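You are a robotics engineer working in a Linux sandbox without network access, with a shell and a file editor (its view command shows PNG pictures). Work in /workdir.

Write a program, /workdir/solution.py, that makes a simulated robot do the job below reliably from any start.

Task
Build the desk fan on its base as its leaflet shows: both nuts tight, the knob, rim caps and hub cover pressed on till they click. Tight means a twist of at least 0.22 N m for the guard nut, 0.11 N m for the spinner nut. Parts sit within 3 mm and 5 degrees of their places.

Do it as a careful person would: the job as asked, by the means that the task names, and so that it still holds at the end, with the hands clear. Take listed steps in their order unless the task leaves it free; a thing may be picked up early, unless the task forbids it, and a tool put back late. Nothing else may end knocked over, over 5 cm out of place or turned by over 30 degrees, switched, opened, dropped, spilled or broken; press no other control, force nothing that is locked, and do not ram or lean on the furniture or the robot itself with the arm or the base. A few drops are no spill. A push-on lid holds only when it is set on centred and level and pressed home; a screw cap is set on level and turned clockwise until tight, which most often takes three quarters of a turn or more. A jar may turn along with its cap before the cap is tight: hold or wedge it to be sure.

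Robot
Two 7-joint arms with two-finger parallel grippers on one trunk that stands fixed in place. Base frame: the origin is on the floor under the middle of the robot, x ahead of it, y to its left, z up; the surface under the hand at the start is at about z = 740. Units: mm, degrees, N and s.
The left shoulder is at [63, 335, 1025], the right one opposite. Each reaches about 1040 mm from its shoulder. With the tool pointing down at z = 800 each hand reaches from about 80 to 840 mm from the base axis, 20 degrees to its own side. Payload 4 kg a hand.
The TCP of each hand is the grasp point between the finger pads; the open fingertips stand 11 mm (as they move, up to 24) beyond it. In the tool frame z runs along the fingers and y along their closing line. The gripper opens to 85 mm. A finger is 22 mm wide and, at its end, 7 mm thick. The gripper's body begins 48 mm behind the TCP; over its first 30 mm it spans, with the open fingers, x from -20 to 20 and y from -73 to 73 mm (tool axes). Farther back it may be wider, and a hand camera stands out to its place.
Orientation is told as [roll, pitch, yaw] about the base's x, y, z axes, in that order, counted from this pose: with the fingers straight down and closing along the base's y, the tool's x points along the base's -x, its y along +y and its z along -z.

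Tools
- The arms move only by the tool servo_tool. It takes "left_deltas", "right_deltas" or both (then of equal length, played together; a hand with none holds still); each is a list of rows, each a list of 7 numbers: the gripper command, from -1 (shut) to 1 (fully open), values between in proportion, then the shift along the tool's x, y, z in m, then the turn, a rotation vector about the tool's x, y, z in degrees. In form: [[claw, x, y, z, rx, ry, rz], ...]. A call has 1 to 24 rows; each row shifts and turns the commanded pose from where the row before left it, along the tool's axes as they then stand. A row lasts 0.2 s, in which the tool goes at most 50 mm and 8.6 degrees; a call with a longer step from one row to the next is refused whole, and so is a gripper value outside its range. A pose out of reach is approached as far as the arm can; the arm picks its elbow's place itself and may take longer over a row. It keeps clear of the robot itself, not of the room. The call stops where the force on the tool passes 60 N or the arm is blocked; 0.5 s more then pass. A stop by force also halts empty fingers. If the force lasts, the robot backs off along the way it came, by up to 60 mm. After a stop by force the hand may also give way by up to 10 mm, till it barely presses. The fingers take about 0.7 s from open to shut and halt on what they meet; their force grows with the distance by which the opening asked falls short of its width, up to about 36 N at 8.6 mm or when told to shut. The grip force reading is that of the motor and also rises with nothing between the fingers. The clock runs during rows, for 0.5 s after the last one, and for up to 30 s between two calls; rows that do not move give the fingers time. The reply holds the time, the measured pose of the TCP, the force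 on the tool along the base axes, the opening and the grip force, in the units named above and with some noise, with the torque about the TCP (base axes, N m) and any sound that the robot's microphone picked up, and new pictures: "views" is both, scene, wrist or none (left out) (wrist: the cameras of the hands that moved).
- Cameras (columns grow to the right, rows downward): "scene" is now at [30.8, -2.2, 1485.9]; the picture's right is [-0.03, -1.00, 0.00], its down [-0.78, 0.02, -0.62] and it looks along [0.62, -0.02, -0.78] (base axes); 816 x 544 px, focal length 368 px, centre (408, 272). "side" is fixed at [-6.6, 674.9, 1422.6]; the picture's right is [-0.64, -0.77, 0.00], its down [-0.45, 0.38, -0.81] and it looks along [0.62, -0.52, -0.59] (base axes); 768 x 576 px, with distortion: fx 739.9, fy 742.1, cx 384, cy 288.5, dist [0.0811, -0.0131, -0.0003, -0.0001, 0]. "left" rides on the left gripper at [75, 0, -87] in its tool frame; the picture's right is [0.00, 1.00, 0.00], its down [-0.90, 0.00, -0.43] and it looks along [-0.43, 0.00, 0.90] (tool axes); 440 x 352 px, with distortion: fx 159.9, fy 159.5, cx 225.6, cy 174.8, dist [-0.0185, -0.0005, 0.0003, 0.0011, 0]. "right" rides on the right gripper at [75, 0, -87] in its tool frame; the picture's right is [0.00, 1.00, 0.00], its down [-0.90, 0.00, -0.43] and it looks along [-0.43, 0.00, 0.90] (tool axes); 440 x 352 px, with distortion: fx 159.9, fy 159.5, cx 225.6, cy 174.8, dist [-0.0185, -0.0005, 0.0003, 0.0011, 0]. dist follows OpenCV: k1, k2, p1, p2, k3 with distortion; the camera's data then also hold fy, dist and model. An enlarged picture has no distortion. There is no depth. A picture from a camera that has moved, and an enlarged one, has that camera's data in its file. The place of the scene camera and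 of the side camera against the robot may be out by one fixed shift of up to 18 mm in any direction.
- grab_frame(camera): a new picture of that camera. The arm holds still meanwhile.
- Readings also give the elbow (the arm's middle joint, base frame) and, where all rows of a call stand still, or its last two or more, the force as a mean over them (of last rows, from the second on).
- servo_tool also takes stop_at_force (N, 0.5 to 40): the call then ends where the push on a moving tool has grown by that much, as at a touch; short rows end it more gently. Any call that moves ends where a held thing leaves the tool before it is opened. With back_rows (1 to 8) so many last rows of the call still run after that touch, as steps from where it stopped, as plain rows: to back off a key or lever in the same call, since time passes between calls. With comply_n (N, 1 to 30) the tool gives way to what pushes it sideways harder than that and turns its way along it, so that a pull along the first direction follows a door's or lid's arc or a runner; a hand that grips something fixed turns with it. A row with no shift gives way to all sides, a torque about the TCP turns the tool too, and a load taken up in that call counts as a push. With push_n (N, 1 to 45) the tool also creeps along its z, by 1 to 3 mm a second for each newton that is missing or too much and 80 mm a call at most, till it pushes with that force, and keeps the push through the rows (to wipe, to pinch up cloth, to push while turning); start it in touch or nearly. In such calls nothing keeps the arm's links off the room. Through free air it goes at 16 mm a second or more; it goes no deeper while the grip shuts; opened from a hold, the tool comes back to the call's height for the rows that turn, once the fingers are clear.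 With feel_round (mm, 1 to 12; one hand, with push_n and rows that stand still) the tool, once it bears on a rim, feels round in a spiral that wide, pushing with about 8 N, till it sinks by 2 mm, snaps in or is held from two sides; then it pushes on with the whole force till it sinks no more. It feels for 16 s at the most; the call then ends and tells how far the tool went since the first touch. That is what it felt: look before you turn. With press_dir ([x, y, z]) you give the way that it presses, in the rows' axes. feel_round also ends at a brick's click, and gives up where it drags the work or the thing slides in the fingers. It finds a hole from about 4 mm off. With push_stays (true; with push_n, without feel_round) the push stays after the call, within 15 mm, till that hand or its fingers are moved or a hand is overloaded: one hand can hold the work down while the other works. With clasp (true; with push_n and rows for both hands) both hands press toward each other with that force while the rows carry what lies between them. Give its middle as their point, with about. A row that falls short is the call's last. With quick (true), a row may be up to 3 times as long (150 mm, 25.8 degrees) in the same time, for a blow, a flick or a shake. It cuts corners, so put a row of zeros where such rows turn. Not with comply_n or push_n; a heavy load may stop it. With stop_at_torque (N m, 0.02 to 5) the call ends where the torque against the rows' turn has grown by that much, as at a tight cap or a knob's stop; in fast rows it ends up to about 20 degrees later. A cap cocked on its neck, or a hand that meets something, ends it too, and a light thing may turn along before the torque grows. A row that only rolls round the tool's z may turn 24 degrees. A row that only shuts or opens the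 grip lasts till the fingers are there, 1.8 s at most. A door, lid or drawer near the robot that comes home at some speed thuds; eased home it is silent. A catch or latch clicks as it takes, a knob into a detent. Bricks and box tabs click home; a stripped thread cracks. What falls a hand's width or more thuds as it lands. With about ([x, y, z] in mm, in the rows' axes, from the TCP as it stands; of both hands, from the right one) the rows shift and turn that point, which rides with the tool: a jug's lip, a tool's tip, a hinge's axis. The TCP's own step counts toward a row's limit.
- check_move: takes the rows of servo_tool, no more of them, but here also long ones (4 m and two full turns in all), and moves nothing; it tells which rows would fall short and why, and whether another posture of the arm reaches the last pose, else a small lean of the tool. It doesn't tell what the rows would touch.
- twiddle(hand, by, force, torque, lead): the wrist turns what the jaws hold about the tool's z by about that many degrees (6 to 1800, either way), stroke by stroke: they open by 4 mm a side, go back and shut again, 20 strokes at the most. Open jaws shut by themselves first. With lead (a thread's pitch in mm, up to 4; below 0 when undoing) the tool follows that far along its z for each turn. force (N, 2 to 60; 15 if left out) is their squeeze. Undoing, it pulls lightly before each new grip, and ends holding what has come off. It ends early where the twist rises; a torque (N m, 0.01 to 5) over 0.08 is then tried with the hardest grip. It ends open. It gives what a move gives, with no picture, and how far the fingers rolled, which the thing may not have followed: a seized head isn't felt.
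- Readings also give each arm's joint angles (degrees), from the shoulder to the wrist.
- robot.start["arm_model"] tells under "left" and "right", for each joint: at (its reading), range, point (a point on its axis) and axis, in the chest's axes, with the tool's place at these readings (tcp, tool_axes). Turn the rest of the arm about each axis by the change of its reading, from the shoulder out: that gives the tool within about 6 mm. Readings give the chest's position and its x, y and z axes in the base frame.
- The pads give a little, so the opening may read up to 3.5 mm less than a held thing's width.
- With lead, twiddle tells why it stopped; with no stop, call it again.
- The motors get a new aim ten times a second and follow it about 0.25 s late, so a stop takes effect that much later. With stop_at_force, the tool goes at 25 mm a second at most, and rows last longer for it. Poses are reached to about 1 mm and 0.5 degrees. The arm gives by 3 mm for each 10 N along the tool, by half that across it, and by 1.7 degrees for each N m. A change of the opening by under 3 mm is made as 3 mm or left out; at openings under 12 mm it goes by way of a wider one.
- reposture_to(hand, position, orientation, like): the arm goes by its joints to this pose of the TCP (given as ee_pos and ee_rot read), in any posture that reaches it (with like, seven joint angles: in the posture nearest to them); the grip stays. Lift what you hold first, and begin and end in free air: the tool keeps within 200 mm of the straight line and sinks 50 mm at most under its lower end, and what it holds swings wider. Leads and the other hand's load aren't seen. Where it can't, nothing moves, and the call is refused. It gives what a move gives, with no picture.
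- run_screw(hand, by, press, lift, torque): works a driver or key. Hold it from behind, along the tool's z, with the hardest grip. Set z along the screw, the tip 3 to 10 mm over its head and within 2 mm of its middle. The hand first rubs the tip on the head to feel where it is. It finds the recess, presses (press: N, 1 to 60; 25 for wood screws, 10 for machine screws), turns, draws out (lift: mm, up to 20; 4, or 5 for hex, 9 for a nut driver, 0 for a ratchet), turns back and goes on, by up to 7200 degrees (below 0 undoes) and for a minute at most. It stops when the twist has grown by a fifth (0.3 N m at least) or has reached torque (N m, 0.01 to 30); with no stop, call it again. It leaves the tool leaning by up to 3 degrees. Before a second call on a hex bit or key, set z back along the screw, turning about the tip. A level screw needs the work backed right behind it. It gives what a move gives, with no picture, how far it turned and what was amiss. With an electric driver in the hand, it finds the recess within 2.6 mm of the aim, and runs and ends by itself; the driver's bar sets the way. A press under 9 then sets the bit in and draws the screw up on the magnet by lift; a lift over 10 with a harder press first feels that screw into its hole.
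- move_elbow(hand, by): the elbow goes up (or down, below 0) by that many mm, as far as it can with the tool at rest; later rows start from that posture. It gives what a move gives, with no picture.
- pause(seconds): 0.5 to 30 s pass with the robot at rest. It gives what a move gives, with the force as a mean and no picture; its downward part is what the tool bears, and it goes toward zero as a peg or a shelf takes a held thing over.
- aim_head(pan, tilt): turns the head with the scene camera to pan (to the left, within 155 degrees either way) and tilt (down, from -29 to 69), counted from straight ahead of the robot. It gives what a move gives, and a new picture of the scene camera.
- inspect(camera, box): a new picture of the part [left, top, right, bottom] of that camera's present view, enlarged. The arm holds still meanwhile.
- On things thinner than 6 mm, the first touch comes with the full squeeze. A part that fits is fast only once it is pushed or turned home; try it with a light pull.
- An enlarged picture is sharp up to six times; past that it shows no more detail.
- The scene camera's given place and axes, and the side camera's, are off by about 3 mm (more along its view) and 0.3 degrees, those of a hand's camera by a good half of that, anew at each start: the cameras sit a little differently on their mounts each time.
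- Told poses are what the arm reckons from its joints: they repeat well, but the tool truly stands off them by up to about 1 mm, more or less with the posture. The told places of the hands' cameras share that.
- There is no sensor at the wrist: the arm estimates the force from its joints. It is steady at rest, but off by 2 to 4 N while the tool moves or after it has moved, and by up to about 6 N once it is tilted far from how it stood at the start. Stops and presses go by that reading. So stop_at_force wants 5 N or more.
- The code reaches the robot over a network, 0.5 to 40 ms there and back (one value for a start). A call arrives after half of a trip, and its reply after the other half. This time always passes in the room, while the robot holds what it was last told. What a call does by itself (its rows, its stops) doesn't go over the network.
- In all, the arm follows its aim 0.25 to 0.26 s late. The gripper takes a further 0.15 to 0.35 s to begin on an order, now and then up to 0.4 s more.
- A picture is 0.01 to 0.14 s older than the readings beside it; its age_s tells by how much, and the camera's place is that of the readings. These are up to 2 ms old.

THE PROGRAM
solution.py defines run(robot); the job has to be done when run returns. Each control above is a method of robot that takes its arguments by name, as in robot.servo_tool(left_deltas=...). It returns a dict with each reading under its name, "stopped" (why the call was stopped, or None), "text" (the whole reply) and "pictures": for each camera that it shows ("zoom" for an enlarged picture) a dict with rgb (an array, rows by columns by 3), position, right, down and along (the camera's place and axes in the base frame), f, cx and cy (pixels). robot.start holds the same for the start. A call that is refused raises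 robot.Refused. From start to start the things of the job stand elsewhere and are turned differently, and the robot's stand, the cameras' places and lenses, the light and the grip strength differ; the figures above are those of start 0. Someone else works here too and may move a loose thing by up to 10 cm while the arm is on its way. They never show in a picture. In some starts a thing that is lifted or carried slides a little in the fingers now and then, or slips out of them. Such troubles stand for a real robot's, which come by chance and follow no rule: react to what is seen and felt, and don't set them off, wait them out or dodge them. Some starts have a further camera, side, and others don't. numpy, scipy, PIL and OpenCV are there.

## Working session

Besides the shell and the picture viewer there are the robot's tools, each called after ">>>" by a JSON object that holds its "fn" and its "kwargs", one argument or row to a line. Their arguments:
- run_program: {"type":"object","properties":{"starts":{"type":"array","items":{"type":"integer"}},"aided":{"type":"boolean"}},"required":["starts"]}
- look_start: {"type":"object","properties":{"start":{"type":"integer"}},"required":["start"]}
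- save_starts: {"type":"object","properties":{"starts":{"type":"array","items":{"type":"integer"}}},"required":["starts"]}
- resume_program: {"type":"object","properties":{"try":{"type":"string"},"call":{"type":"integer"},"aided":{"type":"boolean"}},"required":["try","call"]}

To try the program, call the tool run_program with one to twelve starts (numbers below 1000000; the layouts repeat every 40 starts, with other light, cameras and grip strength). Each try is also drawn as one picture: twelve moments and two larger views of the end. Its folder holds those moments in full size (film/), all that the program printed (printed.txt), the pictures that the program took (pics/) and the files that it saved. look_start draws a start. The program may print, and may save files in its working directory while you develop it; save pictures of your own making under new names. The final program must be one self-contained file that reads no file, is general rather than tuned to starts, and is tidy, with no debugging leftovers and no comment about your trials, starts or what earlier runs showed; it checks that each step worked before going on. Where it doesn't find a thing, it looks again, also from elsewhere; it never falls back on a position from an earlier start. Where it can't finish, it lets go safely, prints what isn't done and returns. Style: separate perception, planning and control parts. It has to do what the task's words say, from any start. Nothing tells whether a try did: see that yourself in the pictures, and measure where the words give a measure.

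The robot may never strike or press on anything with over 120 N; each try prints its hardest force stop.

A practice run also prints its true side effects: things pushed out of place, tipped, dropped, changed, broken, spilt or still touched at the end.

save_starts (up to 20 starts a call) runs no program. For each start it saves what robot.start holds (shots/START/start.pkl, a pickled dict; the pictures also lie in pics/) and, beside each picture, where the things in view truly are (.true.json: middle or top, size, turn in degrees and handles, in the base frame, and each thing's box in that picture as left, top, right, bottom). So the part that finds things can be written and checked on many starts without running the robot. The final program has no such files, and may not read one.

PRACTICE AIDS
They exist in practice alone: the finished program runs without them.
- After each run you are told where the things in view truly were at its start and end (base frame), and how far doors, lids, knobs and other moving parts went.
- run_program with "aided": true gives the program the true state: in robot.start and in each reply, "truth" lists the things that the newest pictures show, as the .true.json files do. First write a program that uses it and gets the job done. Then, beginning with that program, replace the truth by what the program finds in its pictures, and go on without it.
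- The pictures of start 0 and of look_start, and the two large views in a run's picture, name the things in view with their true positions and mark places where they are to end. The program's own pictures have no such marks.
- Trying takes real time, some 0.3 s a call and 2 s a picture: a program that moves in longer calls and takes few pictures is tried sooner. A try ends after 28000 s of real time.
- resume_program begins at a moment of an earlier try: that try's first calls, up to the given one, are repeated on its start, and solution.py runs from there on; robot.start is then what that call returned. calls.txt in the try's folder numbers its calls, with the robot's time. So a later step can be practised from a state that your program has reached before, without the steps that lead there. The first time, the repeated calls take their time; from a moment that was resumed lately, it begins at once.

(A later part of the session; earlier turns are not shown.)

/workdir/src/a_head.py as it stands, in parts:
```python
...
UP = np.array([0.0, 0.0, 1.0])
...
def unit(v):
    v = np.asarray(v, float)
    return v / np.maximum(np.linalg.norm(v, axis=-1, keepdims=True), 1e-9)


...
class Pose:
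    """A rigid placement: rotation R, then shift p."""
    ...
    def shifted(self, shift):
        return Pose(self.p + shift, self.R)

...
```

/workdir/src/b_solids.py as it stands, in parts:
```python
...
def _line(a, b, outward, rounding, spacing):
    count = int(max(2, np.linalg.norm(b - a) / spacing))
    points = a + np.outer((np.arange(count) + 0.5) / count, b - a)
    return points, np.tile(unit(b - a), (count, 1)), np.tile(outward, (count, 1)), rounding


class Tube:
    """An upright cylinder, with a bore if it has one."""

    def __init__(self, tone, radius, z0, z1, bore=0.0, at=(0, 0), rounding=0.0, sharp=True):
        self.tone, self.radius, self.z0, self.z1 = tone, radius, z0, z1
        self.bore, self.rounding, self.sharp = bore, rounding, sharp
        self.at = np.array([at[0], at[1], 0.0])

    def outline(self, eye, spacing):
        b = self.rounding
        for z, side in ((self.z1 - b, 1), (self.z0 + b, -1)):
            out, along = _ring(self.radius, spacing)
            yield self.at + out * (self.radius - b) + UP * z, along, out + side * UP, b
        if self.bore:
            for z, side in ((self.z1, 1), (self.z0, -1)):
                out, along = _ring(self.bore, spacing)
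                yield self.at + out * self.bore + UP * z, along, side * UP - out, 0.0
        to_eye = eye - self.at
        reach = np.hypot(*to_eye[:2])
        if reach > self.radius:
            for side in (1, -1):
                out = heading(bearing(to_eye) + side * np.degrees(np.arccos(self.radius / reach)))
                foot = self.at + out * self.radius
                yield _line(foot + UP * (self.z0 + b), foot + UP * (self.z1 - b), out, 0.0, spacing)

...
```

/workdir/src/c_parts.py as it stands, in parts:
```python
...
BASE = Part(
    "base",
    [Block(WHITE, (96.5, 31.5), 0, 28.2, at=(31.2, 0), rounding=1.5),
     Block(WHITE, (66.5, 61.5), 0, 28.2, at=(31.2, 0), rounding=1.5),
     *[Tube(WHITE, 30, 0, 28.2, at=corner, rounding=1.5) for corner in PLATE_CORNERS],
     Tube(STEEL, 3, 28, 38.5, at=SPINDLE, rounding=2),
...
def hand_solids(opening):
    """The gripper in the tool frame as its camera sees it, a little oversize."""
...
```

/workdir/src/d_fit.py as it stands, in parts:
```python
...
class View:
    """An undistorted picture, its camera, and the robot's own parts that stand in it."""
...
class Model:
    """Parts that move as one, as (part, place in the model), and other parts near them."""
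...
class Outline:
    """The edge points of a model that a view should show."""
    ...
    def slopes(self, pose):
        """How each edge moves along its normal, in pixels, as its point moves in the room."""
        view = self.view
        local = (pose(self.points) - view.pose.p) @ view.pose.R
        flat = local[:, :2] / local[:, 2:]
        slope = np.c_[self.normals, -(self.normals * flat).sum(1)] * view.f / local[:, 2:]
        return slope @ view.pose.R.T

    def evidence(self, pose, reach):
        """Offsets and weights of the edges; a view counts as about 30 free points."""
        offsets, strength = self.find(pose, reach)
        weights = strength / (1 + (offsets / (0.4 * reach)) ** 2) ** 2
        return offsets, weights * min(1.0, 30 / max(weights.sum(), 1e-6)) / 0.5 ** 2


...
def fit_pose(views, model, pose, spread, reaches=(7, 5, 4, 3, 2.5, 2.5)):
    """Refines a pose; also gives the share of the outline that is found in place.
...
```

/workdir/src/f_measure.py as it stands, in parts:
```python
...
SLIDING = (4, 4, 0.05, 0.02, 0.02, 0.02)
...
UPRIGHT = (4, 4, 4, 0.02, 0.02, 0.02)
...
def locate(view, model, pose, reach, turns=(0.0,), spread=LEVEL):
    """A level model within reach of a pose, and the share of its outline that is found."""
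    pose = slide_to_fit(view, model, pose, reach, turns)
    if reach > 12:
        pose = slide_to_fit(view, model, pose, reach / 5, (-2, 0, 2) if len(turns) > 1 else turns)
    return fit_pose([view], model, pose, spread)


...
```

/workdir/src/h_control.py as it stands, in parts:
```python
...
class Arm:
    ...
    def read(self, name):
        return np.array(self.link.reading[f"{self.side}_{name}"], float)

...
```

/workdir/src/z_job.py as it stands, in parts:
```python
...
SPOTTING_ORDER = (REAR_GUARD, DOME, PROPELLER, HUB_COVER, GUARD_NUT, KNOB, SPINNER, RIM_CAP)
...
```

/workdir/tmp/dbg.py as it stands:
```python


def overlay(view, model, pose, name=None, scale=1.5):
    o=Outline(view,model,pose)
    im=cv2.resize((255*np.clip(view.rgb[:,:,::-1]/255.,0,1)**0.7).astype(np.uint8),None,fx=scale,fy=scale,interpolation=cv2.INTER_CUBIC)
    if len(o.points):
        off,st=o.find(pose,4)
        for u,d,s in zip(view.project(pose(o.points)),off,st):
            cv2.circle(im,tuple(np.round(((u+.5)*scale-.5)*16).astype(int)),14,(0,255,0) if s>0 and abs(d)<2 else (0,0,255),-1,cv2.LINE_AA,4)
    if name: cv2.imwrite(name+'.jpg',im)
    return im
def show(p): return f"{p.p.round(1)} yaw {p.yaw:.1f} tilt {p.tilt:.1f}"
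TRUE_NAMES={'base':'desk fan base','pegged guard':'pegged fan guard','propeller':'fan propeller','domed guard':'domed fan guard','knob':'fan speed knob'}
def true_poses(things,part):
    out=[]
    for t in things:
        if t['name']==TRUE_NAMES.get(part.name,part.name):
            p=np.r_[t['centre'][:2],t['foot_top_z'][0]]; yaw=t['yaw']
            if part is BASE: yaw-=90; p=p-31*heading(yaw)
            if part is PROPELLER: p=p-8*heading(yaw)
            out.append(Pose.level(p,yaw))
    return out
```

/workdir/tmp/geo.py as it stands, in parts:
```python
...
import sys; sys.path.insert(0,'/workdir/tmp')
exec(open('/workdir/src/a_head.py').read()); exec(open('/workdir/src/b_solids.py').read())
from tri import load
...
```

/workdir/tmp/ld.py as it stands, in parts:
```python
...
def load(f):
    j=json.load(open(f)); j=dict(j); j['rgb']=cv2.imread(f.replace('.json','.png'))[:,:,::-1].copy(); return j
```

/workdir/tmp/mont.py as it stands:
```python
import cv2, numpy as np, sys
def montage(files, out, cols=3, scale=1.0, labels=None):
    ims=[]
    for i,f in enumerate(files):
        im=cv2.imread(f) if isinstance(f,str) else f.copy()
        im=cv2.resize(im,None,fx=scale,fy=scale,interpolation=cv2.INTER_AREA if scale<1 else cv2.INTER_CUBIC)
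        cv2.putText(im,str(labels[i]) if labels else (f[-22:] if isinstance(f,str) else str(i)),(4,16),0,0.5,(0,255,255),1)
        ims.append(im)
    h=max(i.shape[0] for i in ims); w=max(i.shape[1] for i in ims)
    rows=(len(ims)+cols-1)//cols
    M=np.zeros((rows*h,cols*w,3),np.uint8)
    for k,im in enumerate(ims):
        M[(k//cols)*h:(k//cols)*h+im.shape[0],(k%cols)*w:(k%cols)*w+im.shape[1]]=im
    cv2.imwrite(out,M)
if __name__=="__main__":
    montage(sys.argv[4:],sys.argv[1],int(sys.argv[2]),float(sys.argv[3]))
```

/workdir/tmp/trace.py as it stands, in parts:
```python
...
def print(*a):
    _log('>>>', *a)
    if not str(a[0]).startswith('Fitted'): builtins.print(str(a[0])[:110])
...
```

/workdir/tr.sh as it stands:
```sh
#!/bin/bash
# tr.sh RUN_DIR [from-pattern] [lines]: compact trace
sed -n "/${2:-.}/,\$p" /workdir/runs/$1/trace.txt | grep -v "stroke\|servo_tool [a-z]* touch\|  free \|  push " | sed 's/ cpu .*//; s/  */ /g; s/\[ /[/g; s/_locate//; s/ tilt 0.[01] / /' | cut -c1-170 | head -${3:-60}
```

```bash
cd /workdir; cat > tmp/ol.py <<'EOF'
"""offline loader for trace pkl files"""
import pickle,glob,sys,numpy as np,cv2
sys.path.insert(0,'/workdir/tmp')
exec(''.join(open(f).read() for f in sorted(glob.glob('/workdir/src/[a-z]_*.py')))+open('/workdir/tmp/dbg.py').read())
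np.set_printoptions(suppress=True,precision=1,linewidth=200)
PARTS={q.name:q for q in (BASE,*SPOTTING_ORDER)}
def loadv(f):
    d=pickle.load(open(f,'rb')); pic=dict(d['picture']); pic['rgb']=cv2.imdecode(d['png'],1)
    screens=[]
    for h in d['hand']:
        h=Pose(*h)
        if 'tools' in d: k=int(np.argmin([np.linalg.norm(np.array(t)-h.p) for t in d['tools']]))
        else: k=int(h.p[1]<0)
        screens.append((hand_solids(d['widths'][k]),h)); d['side']=k; d['tool']=h
    v=View(pic,Pose(),d['gains'],screens); v.pose=Pose(*d['pose']); d['view']=v
    if 'members' in d:
        d['near']=[(PARTS[n],Pose(p,R)) for n,p,R in d['near']]
        d['model']=Model([(PARTS[n],Pose(p,R)) for n,p,R in d['members']],d['near']); d['start']=Pose(*d['start']); d['fit']=Pose(*d['fit']); d['part']=d['model'].members[0][0]
    return d
EOF
cat > tmp/h1.py <<'EOF'
exec(open('/workdir/tmp/ol.py').read())
import collections
res=collections.defaultdict(list)
for f in sorted(glob.glob('/workdir/runs/0[23][19]_start*/o*_locate_held_*.pkl')):
    d=loadv(f); part=d['part']
    if part.radius>30: continue
    firm,s=locate(d['view'],d['model'],d['start'],6)
    free,s2=fit_pose([d['view']],d['model'],firm,UPRIGHT); free,s2=fit_pose([d['view']],d['model'],free,UPRIGHT)
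    R=d['tool'].R
    res[part.name].append((f.split('/')[3][3:],(firm.p-d['start'].p)@R,(free.p-d['start'].p)@R,s,s2))
for n,l in res.items():
    a=np.array([np.r_[x[1][:2],x[2],x[3],x[4]] for x in l]); print(n,len(a),'median firm xy, free xyz, s',np.median(a,0).round(2).tolist(),'mad',(1.48*np.median(abs(a-np.median(a,0)),0)).round(2).tolist())
    print('   free z',' '.join(f"{x[0][6:]}:{x[2][2]:.1f}" for x in l[:24]))
EOF
python3 tmp/h1.py
```

```text
knob 25 median firm xy, free xyz, s [0.03, -0.02, 0.74, 0.03, -0.92, 0.9, 0.95] mad [0.51, 0.29, 0.41, 0.3, 0.49, 0.06, 0.05]
   free z 1:-0.8 14:-0.9 18:-1.0 2:-1.5 20:0.0 25:-1.5 27:-1.6 28:-1.2 4:-0.7 8:0.0 10:-1.1 11:1.0 12:-1.3 13:-1.0 15:-0.1 16:-0.3 17:-0.7 29:-0.9 29:-1.2 29:-0.6 30:-0.8 35:-0.7 36:-4.6 36:-4.5
guard nut 21 median firm xy, free xyz, s [-0.34, -0.03, 0.55, -0.01, -1.04, 0.75, 0.83] mad [0.47, 0.38, 0.39, 0.31, 0.41, 0.06, 0.05]
   free z 1:-1.2 14:-1.0 18:-1.2 2:-0.5 20:-1.0 25:-1.8 27:-0.9 28:-1.4 4:-1.4 8:-0.3 10:-1.0 11:-1.5 12:-1.1 13:-0.6 15:-0.6 16:-0.4 17:-0.9 29:-1.4 30:-1.3 35:-0.8 36:-1.3
spinner nut 22 median firm xy, free xyz, s [0.44, -0.08, 1.3, -0.08, -1.4, 0.8, 0.94] mad [0.33, 0.28, 0.3, 0.3, 0.42, 0.18, 0.07]
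   free z 1:-1.2 14:-0.6 18:-1.5 2:-1.1 20:-1.8 25:-2.0 27:-1.5 28:-1.3 4:-1.8 8:-0.6 10:-1.9 11:-1.3 12:-1.6 13:-2.0 15:-1.2 16:-1.2 17:-0.6 29:-1.2 30:-1.7 35:-1.2 36:-2.1 36:-6.1
rim cap 82 median firm xy, free xyz, s [0.16, 0.03, 0.02, 0.02, -0.11, 1.0, 1.0] mad [0.42, 0.4, 0.61, 0.38, 0.5, 0.0, 0.0]
   free z 1:0.4 1:0.3 1:-0.4 1:0.9 14:0.2 14:-0.1 14:-0.4 14:1.7 18:-0.2 18:-0.2 18:-0.9 18:-0.3 2:-0.3 2:-0.1 2:-0.2 2:0.2 2:0.2 2:0.1 2:-9.0 2:-8.0 2:-8.0 2:-6.0 20:-0.2 20:1.4
hub cover 16 median firm xy, free xyz, s [0.22, -0.39, 0.73, -0.38, -0.67, 0.89, 0.91] mad [0.46, 0.46, 0.59, 0.46, 0.45, 0.07, 0.06]
   free z 1:-0.3 18:-0.7 20:-0.7 25:-0.7 27:-0.9 28:0.2 8:-0.3 10:-1.1 11:-0.2 12:-0.8 13:-0.9 15:-1.2 17:-0.6 29:-0.1 30:-0.5 35:-1.5
```

```bash
cd /workdir; cat > tmp/h2.py <<'EOF'
exec(open('/workdir/tmp/ol.py').read())
import collections
data=collections.defaultdict(list)
for f in sorted(glob.glob('/workdir/runs/0[23][19]_start*/o*_locate_held_*.pkl')):
    if '_start36' in f or '_start2/' in f or '_start14' in f: continue
    n=f.split('held_')[1][:-4].replace('_',' ')
    if PARTS[n].radius>30 or len(data[n])>=14 or (n=='rim cap' and hash(f)%4): continue
    data[n].append(f)
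for n,fs in data.items():
    ds=[loadv(f) for f in fs]; part=PARTS[n]; t=part.solids[0]; x=np.array([t.radius,t.z1,t.rounding])
    def setp(x): t.radius,t.z1,t.rounding=x
    for it in range(3):
        A=[];b=[]
        for d in ds:
            setp(x); v=d['view']
            pose,s=fit_pose([v],d['model'],d['fit'].shifted(UP*(d['start'].p[2]-d['fit'].p[2])),SLIDING)
            o=Outline(v,d['model'],pose); off,w=o.evidence(pose,2.5); sl=o.slopes(pose)
            out=unit(o.points*[1,1,0]); r=np.linalg.norm(o.points[:,:2],axis=1); top=o.points[:,2]>x[1]-x[2]*2-0.01
            outer=r>x[0]-2.6
            J=np.c_[(sl*(out@pose.R.T)).sum(1)*outer,sl[:,2]*top]; N=sl[:,:2]; W=np.sqrt(w)[:,None]
            P=np.eye(len(off))-(N*W)@np.linalg.pinv(N*W)
            A.append(P@(J*W)); b.append(P@(off*W[:,0]))
        A=np.concatenate(A);b=np.concatenate(b); dx=np.linalg.lstsq(A,b,rcond=None)[0]; x[:2]+=dx
    setp(x); zs=[];ss=[]
    for d in ds:
        firm,s=locate(d['view'],d['model'],d['start'],6); free,s2=fit_pose([d['view']],d['model'],firm,UPRIGHT)
        zs.append(np.r_[(firm.p-d['start'].p)@d['tool'].R[:,0],(free.p-d['start'].p)@d['tool'].R,s,s2])
    print(n,x.round(2).tolist(),'firm x, free xyz, s',np.median(zs,0).round(2).tolist(),np.std(zs,0).round(2).tolist())
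EOF
python3 tmp/h2.py
```

```text
knob [13.64, 16.96, 1.2] firm x, free xyz, s [0.48, 0.64, 0.03, -0.1, 0.93, 0.95] [0.61, 0.49, 0.73, 0.66, 0.08, 0.05]
guard nut [23.26, 12.68, 0.5] firm x, free xyz, s [-0.37, -0.05, 0.02, -0.34, 0.77, 0.79] [0.52, 0.55, 0.62, 0.39, 0.03, 0.02]
spinner nut [12.88, 15.53, 1.2] firm x, free xyz, s [0.49, 0.79, -0.02, -0.36, 0.97, 0.97] [0.37, 0.42, 0.76, 0.38, 0.06, 0.05]
rim cap [7.48, 15.29, 1.2] firm x, free xyz, s [-0.08, -0.06, 0.16, -0.14, 1.0, 1.0] [0.39, 0.4, 0.92, 0.57, 0.12, 0.1]
hub cover [20.61, 18.08, 1.2] firm x, free xyz, s [0.71, 0.75, -0.37, -0.05, 0.9, 0.89] [0.48, 0.55, 1.26, 0.35, 0.05, 0.04]
```

```bash
cd /workdir; python3 tmp/mont.py tmp/m.png 3 1.0 $(ls runs/031_start12/o*held_knob.jpg runs/031_start12/o*held_spinner*.jpg runs/031_start12/o*held_hub*.jpg runs/031_start36/o014*.jpg runs/031_start36/o055*.jpg runs/031_start36/o059*.jpg)
```

```text
(no output)
```

View /workdir/tmp/m.png

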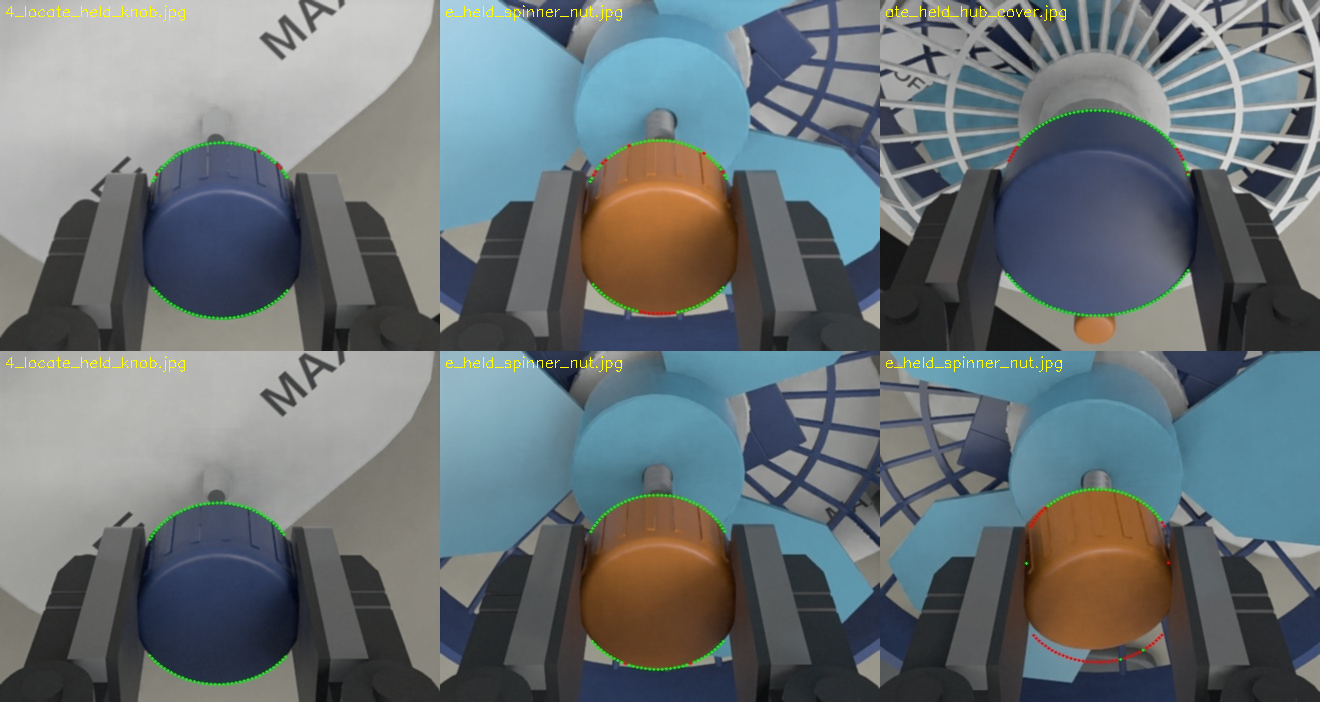

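```bash
cd /workdir; python3 - <<'EOF'
import re
p='src/b_solids.py'; s=open(p).read()
s=s.replace('''    """An upright cylinder, with a bore if it has one."""

    def __init__(self, tone, radius, z0, z1, bore=0.0, at=(0, 0), rounding=0.0, sharp=True):
        self.tone, self.radius, self.z0, self.z1 = tone, radius, z0, z1
        self.bore, self.rounding, self.sharp = bore, rounding, sharp
        self.at = np.array([at[0], at[1], 0.0])

    def outline(self, eye, spacing):
        b = self.rounding
        for z, side in ((self.z1 - b, 1), (self.z0 + b, -1)):
''','''    """An upright cylinder, with a bore if it has one. Its foot may be rounded unlike its top."""

    def __init__(self, tone, radius, z0, z1, bore=0.0, at=(0, 0), rounding=0.0, sharp=True):
        self.tone, self.radius, self.z0, self.z1 = tone, radius, z0, z1
        self.bore, self.sharp = bore, sharp
        self.top, self.foot = np.broadcast_to(rounding, 2)
        self.at = np.array([at[0], at[1], 0.0])

    def outline(self, eye, spacing):
        low, high = self.z0 + self.foot, self.z1 - self.top
        for z, side, b in ((high, 1, self.top), (low, -1, self.foot)):
''')
s=s.replace("yield _line(foot + UP * (self.z0 + b), foot + UP * (self.z1 - b), out, 0.0, spacing)","yield _line(foot + UP * low, foot + UP * high, out, 0.0, spacing)")
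open(p,'w').write(s)
EOF
cat > tmp/h3.py <<'EOF'
exec(open('/workdir/tmp/ol.py').read())
import collections
data=collections.defaultdict(list)
for k,f in enumerate(sorted(glob.glob('/workdir/runs/0[23][19]_start*/o*_locate_held_*.pkl'))):
    if '_start36' in f or '_start2/' in f or '_start14' in f: continue
    n=f.split('held_')[1][:-4].replace('_',' ')
    if PARTS[n].radius>30 or len(data[n])>=18 or (n=='rim cap' and k%3): continue
    data[n].append(f)
for n,fs in data.items():
    ds=[loadv(f) for f in fs]; part=PARTS[n]; t=part.solids[0]; r0=t.radius
    t.z1={'knob':16,'spinner nut':15,'hub cover':17,'rim cap':15,'guard nut':12.6}[n]
    for top,foot in ((1.2,0),(1.2,.5),(.6,.3)) if n!='guard nut' else ((.5,0),(0,0)):
      for dr in (0,0.15):
        t.top,t.foot,t.radius=top,foot,r0+dr; zs=[]
        for d in ds:
            firm,s=fit_pose([d['view']],d['model'],d['fit'].shifted(UP*(d['start'].p[2]-d['fit'].p[2])),SLIDING); free,s2=fit_pose([d['view']],d['model'],firm,UPRIGHT)
            zs.append(np.r_[(firm.p-d['start'].p)@d['tool'].R[:,0],((free.p-d['start'].p)@d['tool'].R)[[0,2]],s,s2])
        print(n,top,foot,round(r0+dr,2),'firm x, free xz, s',np.median(zs,0).round(2).tolist(),(1.48*np.median(abs(zs-np.median(zs,0)),0)).round(2).tolist()[:3])
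EOF
python3 tmp/h3.py
```

```text
knob 1.2 0 13.9 firm x, free xz, s [-0.21, -0.37, 0.41, 0.93, 0.94] [0.46, 0.48, 0.48]
knob 1.2 0 14.05 firm x, free xz, s [-0.06, -0.97, 1.26, 0.79, 0.93] [0.48, 0.53, 0.5]
knob 1.2 0.5 13.9 firm x, free xz, s [-0.12, 0.1, -0.08, 0.93, 0.94] [0.47, 0.52, 0.47]
knob 1.2 0.5 14.05 firm x, free xz, s [-0.08, -0.54, 0.72, 0.92, 0.94] [0.43, 0.49, 0.51]
knob 0.6 0.3 13.9 firm x, free xz, s [0.09, -0.59, 0.98, 0.91, 0.95] [0.42, 0.46, 0.42]
knob 0.6 0.3 14.05 firm x, free xz, s [0.23, -1.16, 1.84, 0.58, 0.93] [0.44, 0.47, 0.43]
guard nut 0.5 0 23.1 firm x, free xz, s [-0.23, 0.35, -0.85, 0.76, 0.84] [0.51, 0.46, 0.41]
guard nut 0.5 0 23.25 firm x, free xz, s [-0.27, -0.03, -0.3, 0.79, 0.82] [0.52, 0.45, 0.41]
guard nut 0 0 23.1 firm x, free xz, s [-0.15, 0.14, -0.28, 0.76, 0.77] [0.52, 0.5, 0.43]
guard nut 0 0 23.25 firm x, free xz, s [-0.2, -0.27, 0.26, 0.77, 0.77] [0.53, 0.48, 0.44]
spinner nut 1.2 0 12.9 firm x, free xz, s [-0.05, 0.06, -0.08, 0.97, 0.96] [0.32, 0.25, 0.43]
spinner nut 1.2 0 13.05 firm x, free xz, s [-0.14, -0.6, 0.84, 0.94, 0.97] [0.27, 0.26, 0.43]
spinner nut 1.2 0.5 12.9 firm x, free xz, s [0.15, 0.56, -0.6, 0.97, 0.97] [0.31, 0.27, 0.38]
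spinner nut 1.2 0.5 13.05 firm x, free xz, s [0.0, -0.11, 0.31, 0.96, 0.97] [0.31, 0.28, 0.36]
spinner nut 0.6 0.3 12.9 firm x, free xz, s [0.12, -0.14, 0.52, 0.96, 0.96] [0.3, 0.25, 0.38]
spinner nut 0.6 0.3 13.05 firm x, free xz, s [0.03, -0.8, 1.42, 0.85, 0.96] [0.3, 0.26, 0.43]
rim cap 1.2 0 7.5 firm x, free xz, s [-0.17, -1.28, 1.27, 1.0, 1.0] [0.62, 0.5, 0.43]
rim cap 1.2 0 7.65 firm x, free xz, s [0.19, -2.26, 2.59, 0.52, 1.0] [0.59, 0.51, 0.59]
rim cap 1.2 0.5 7.5 firm x, free xz, s [-0.12, -0.49, 0.38, 1.0, 1.0] [0.48, 0.49, 0.41]
rim cap 1.2 0.5 7.65 firm x, free xz, s [-0.14, -1.47, 1.69, 0.85, 1.0] [0.6, 0.53, 0.55]
rim cap 0.6 0.3 7.5 firm x, free xz, s [0.02, -1.65, 2.11, 0.65, 1.0] [0.64, 0.48, 0.43]
rim cap 0.6 0.3 7.65 firm x, free xz, s [0.15, -2.62, 3.4, 0.52, 1.0] [0.83, 0.49, 0.57]
hub cover 1.2 0 20.9 firm x, free xz, s [-0.04, 0.02, -0.08, 0.9, 0.89] [0.49, 0.61, 0.42]
hub cover 1.2 0 21.05 firm x, free xz, s [-0.05, -0.43, 0.51, 0.87, 0.9] [0.5, 0.62, 0.43]
hub cover 1.2 0.5 20.9 firm x, free xz, s [0.08, 0.35, -0.41, 0.9, 0.9] [0.45, 0.61, 0.44]
hub cover 1.2 0.5 21.05 firm x, free xz, s [0.04, -0.11, 0.19, 0.89, 0.9] [0.48, 0.62, 0.44]
hub cover 0.6 0.3 20.9 firm x, free xz, s [0.19, -0.11, 0.4, 0.88, 0.9] [0.5, 0.62, 0.45]
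hub cover 0.6 0.3 21.05 firm x, free xz, s [0.3, -0.56, 1.0, 0.82, 0.89] [0.35, 0.63, 0.47]
```

```bash
cd /workdir; ./tr.sh 031_start13 "take . *knob\|take left knob" 24 | tail -19; echo; ./tr.sh 031_start29 "take left knob" 22 | tail -17; echo;  grep -B8 "did not get" runs/031_start17/trace.txt | sed 's/  */ /g' | cut -c1-170; grep -A6 "did not get" runs/031_start17/trace.txt | sed 's/  */ /g' | cut -c1-250 | tail -2
```

```text
[115.0 #66] put_on left knob
[120.2 #69] o013_base [523.9 -10.9 739.9] yaw -9.4 s 0.92 moved [-0.6 -0.8 0. ] err [-1.6 -1.2 -0.1] yaw 0.6
[123.6 #71] o014_held_knob [628.9 -27.5 801.4] yaw 149.0 s 0.94 moved [0.4 -0.4 0.1] err [-0.1 -0.5 0.4]
[123.6 #71] o015_base [524.6 -8.3 739.9] yaw -9.4 s 0.79 moved [0.7 2.5 -0. ] err [-0.8 1.3 -0.1] yaw 0.6
[127.0 #73] lowered left touch False at [-0.1 -1.5 3.4] F [0.1 -1.9 5. ] foot [628.6 -27.1 29.4]
[130.1 #75] press left knob
[134.1 #77] lowered left touch False at [0.4 -0.6 5.3] F [1.3 1.4 5.8] foot 
[148.2 #87] >>> Trouble: the knob does not click.
[148.2 #87] STATE 87
[148.2 #87] free_hands
[155.0 #89] survey
[156.1 #92] o016_base [522.3 -10.2 739.9] yaw -9.6 s 0.74 moved [-2.3 -1.9 0. ] err [-3.1 -0.1 -0.1] yaw -0.6
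[156.1 #92] loose [('pegged guard', [718.0, 240.0]), ('domed guard', [736.0, -352.0]), ('propeller', [640.0, -190.0]), ('hub cover', [784.0, -210.0]), ('guard nut', [778.
[156.1 #92] true [('fan speed', [629.0, -27.0, 777.0], 0)]
[160.5 #94] o017_base [524.1 -10.2 739.9] yaw -9.3 s 0.93 moved [1.8 -0. 0. ] err [-1.3 -0.1 -0.1] yaw -0.3
[160.5 #94] o018_turned_base [524.1 -10.2 739.9] yaw -9.3 s 1.01 moved [0. 0. 0.] err [-1.3 -0.1 -0.1] yaw -0.3
[166.1 #97] o019_base [524.2 -10.1 739.9] yaw -9.3 s 1.00 moved [0.1 0.1 -0. ] err [-1.2 0.1 -0.1] yaw -0.3
[166.1 #97] o020_seated_knob [628.2 -27. 769.7] yaw -9.3 s 0.86 moved [0. 0. 1.4] err [-0.8 -0. 0.7]
[166.1 #97] press right knob

[190.5 #111] put_on left knob
[196.1 #114] (move repeated) left [352.7 -18.5 985. ] [1.1 -0.1 -0.4] [27. 27. -35. 88. 16. 70. -62.]
[196.1 #115] o019_base [458. -23. 739.8] yaw 177.4 s 0.95 moved [0.3 0.1 -0. ] err [0.1 0.6 -0.2] yaw 0.4
[199.5 #117] o020_held_knob [352.8 -17. 802.3] yaw -178.4 tilt 0.3 s 0.97 moved [0.3 -0. 0. ] err [0.8 0. 0.3]
[199.5 #117] o021_base [457.6 -21.5 739.8] yaw 177.4 s 0.27 moved [-0.4 1.5 -0. ] err [-0.3 2.1 -0.2] yaw 0.4
[201.2 #119] o022_base [457.9 -22.9 739.8] yaw 177.4 s 0.96 moved [-0.2 0.1 -0. ] err [-0.1 0.7 -0.2] yaw 0.4
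[204.8 #121] o023_held_knob [352.3 -17.8 802. ] yaw -176.2 tilt 0.2 s 0.88 moved [-0.4 0. 0. ] err [0.3 0.2 0. ]
[204.8 #121] o024_base [457.5 -21.5 739.8] yaw 177.4 s 0.40 moved [-0.4 1.4 0. ] err [-0.5 2.1 -0.2] yaw 0.4
[204.8 #121] >>> Trouble: the knob does not go onto its seat.
[204.8 #121] STATE 121
[204.8 #121] free_hands
[204.8 #121] set_down left
[217.0 #125] lowered left touch True at [0. -0.5 6.1] F [1.5 -0.4 0.4] foot [360.1 179.6 0.1]
[226.9 #130] (move repeated) left [400. 480. 1090.] [0.4 0. -0.9] [-33. 9. -11. 89. 2. 82. -1.]
[226.9 #130] survey
[227.9 #133] o025_base [454.9 -22.2 739.8] yaw 177.5 s 0.85 moved [-3. 0.8 -0. ] err [-3.1 1.5 -0.2] yaw 0.5
[227.9 #133] loose [('pegged guard', [724.0, 180.0]), ('domed guard', [734.0, -402.0]), ('propeller', [518.0, -206.0]), ('hub cover', [766.0, -212.0]), ('guard nut', [776

[ 592.6 #245] o053_locate_base [ 427. -106.8 739.7] yaw 174.4 tilt 0.1 s 0.90 moved [ 0. -0.4 -0. ] err [ 2.2 1.4 -0.3] yaw 0.4 cpu 0.2
[ 592.6 #245] o054_locate_seated_domed_guard [ 426.4 -106.8 876.5] yaw 174.5 tilt 0.1 s 0.81 moved [-0.6 0.4 0.3] err [1.4 0.2 0.5] yaw 0.5 cpu 0.2
[ 592.6 #245] >>> Fitted the domed guard.
[ 592.6 #245] STATE 245
[ 596.7 #246] take left rim cap 
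[ 599.8 #248] o055_locate_rim_cap [509.3 70.1 744. ] yaw 5.0 tilt 0.0 s 0.88 moved [ 3.3 0.1 -0. ] err [ 0.3 0.1 -0. ] cpu 0.0
[ 603.3 #250] o056_locate_rim_cap [509.8 69.7 744. ] yaw 4.7 tilt 0.0 s 0.98 moved [ 0.5 -0.4 -0. ] err [ 0.8 -0.3 -0. ] cpu 0.0
[ 608.4 #252] lowered left touch False at [-0.2 0.1 -0.7] F [ 0.2 -0.5 0.9] foot 
[ 611.1 #254] >>> Trouble: the fingers did not get the rim cap.
[ 620.0 #259] loose [('hub cover', [528.0, -514.0]), ('rim cap', [506.0, 120.0]), ('rim cap', [576.0, 52.0]), ('rim cap', [506.0, 168.0]), ('rim cap', [506.0, 218.0])]
[ 620.0 #259] true [('rim cap', [509.0, 220.0, 751.0], 0), ('rim cap', [509.0, 170.0, 751.0], 0), ('rim cap', [509.0, 120.0, 751.0], 0), ('rim cap', [578.0, 53.0, 751.0], 0)]
```

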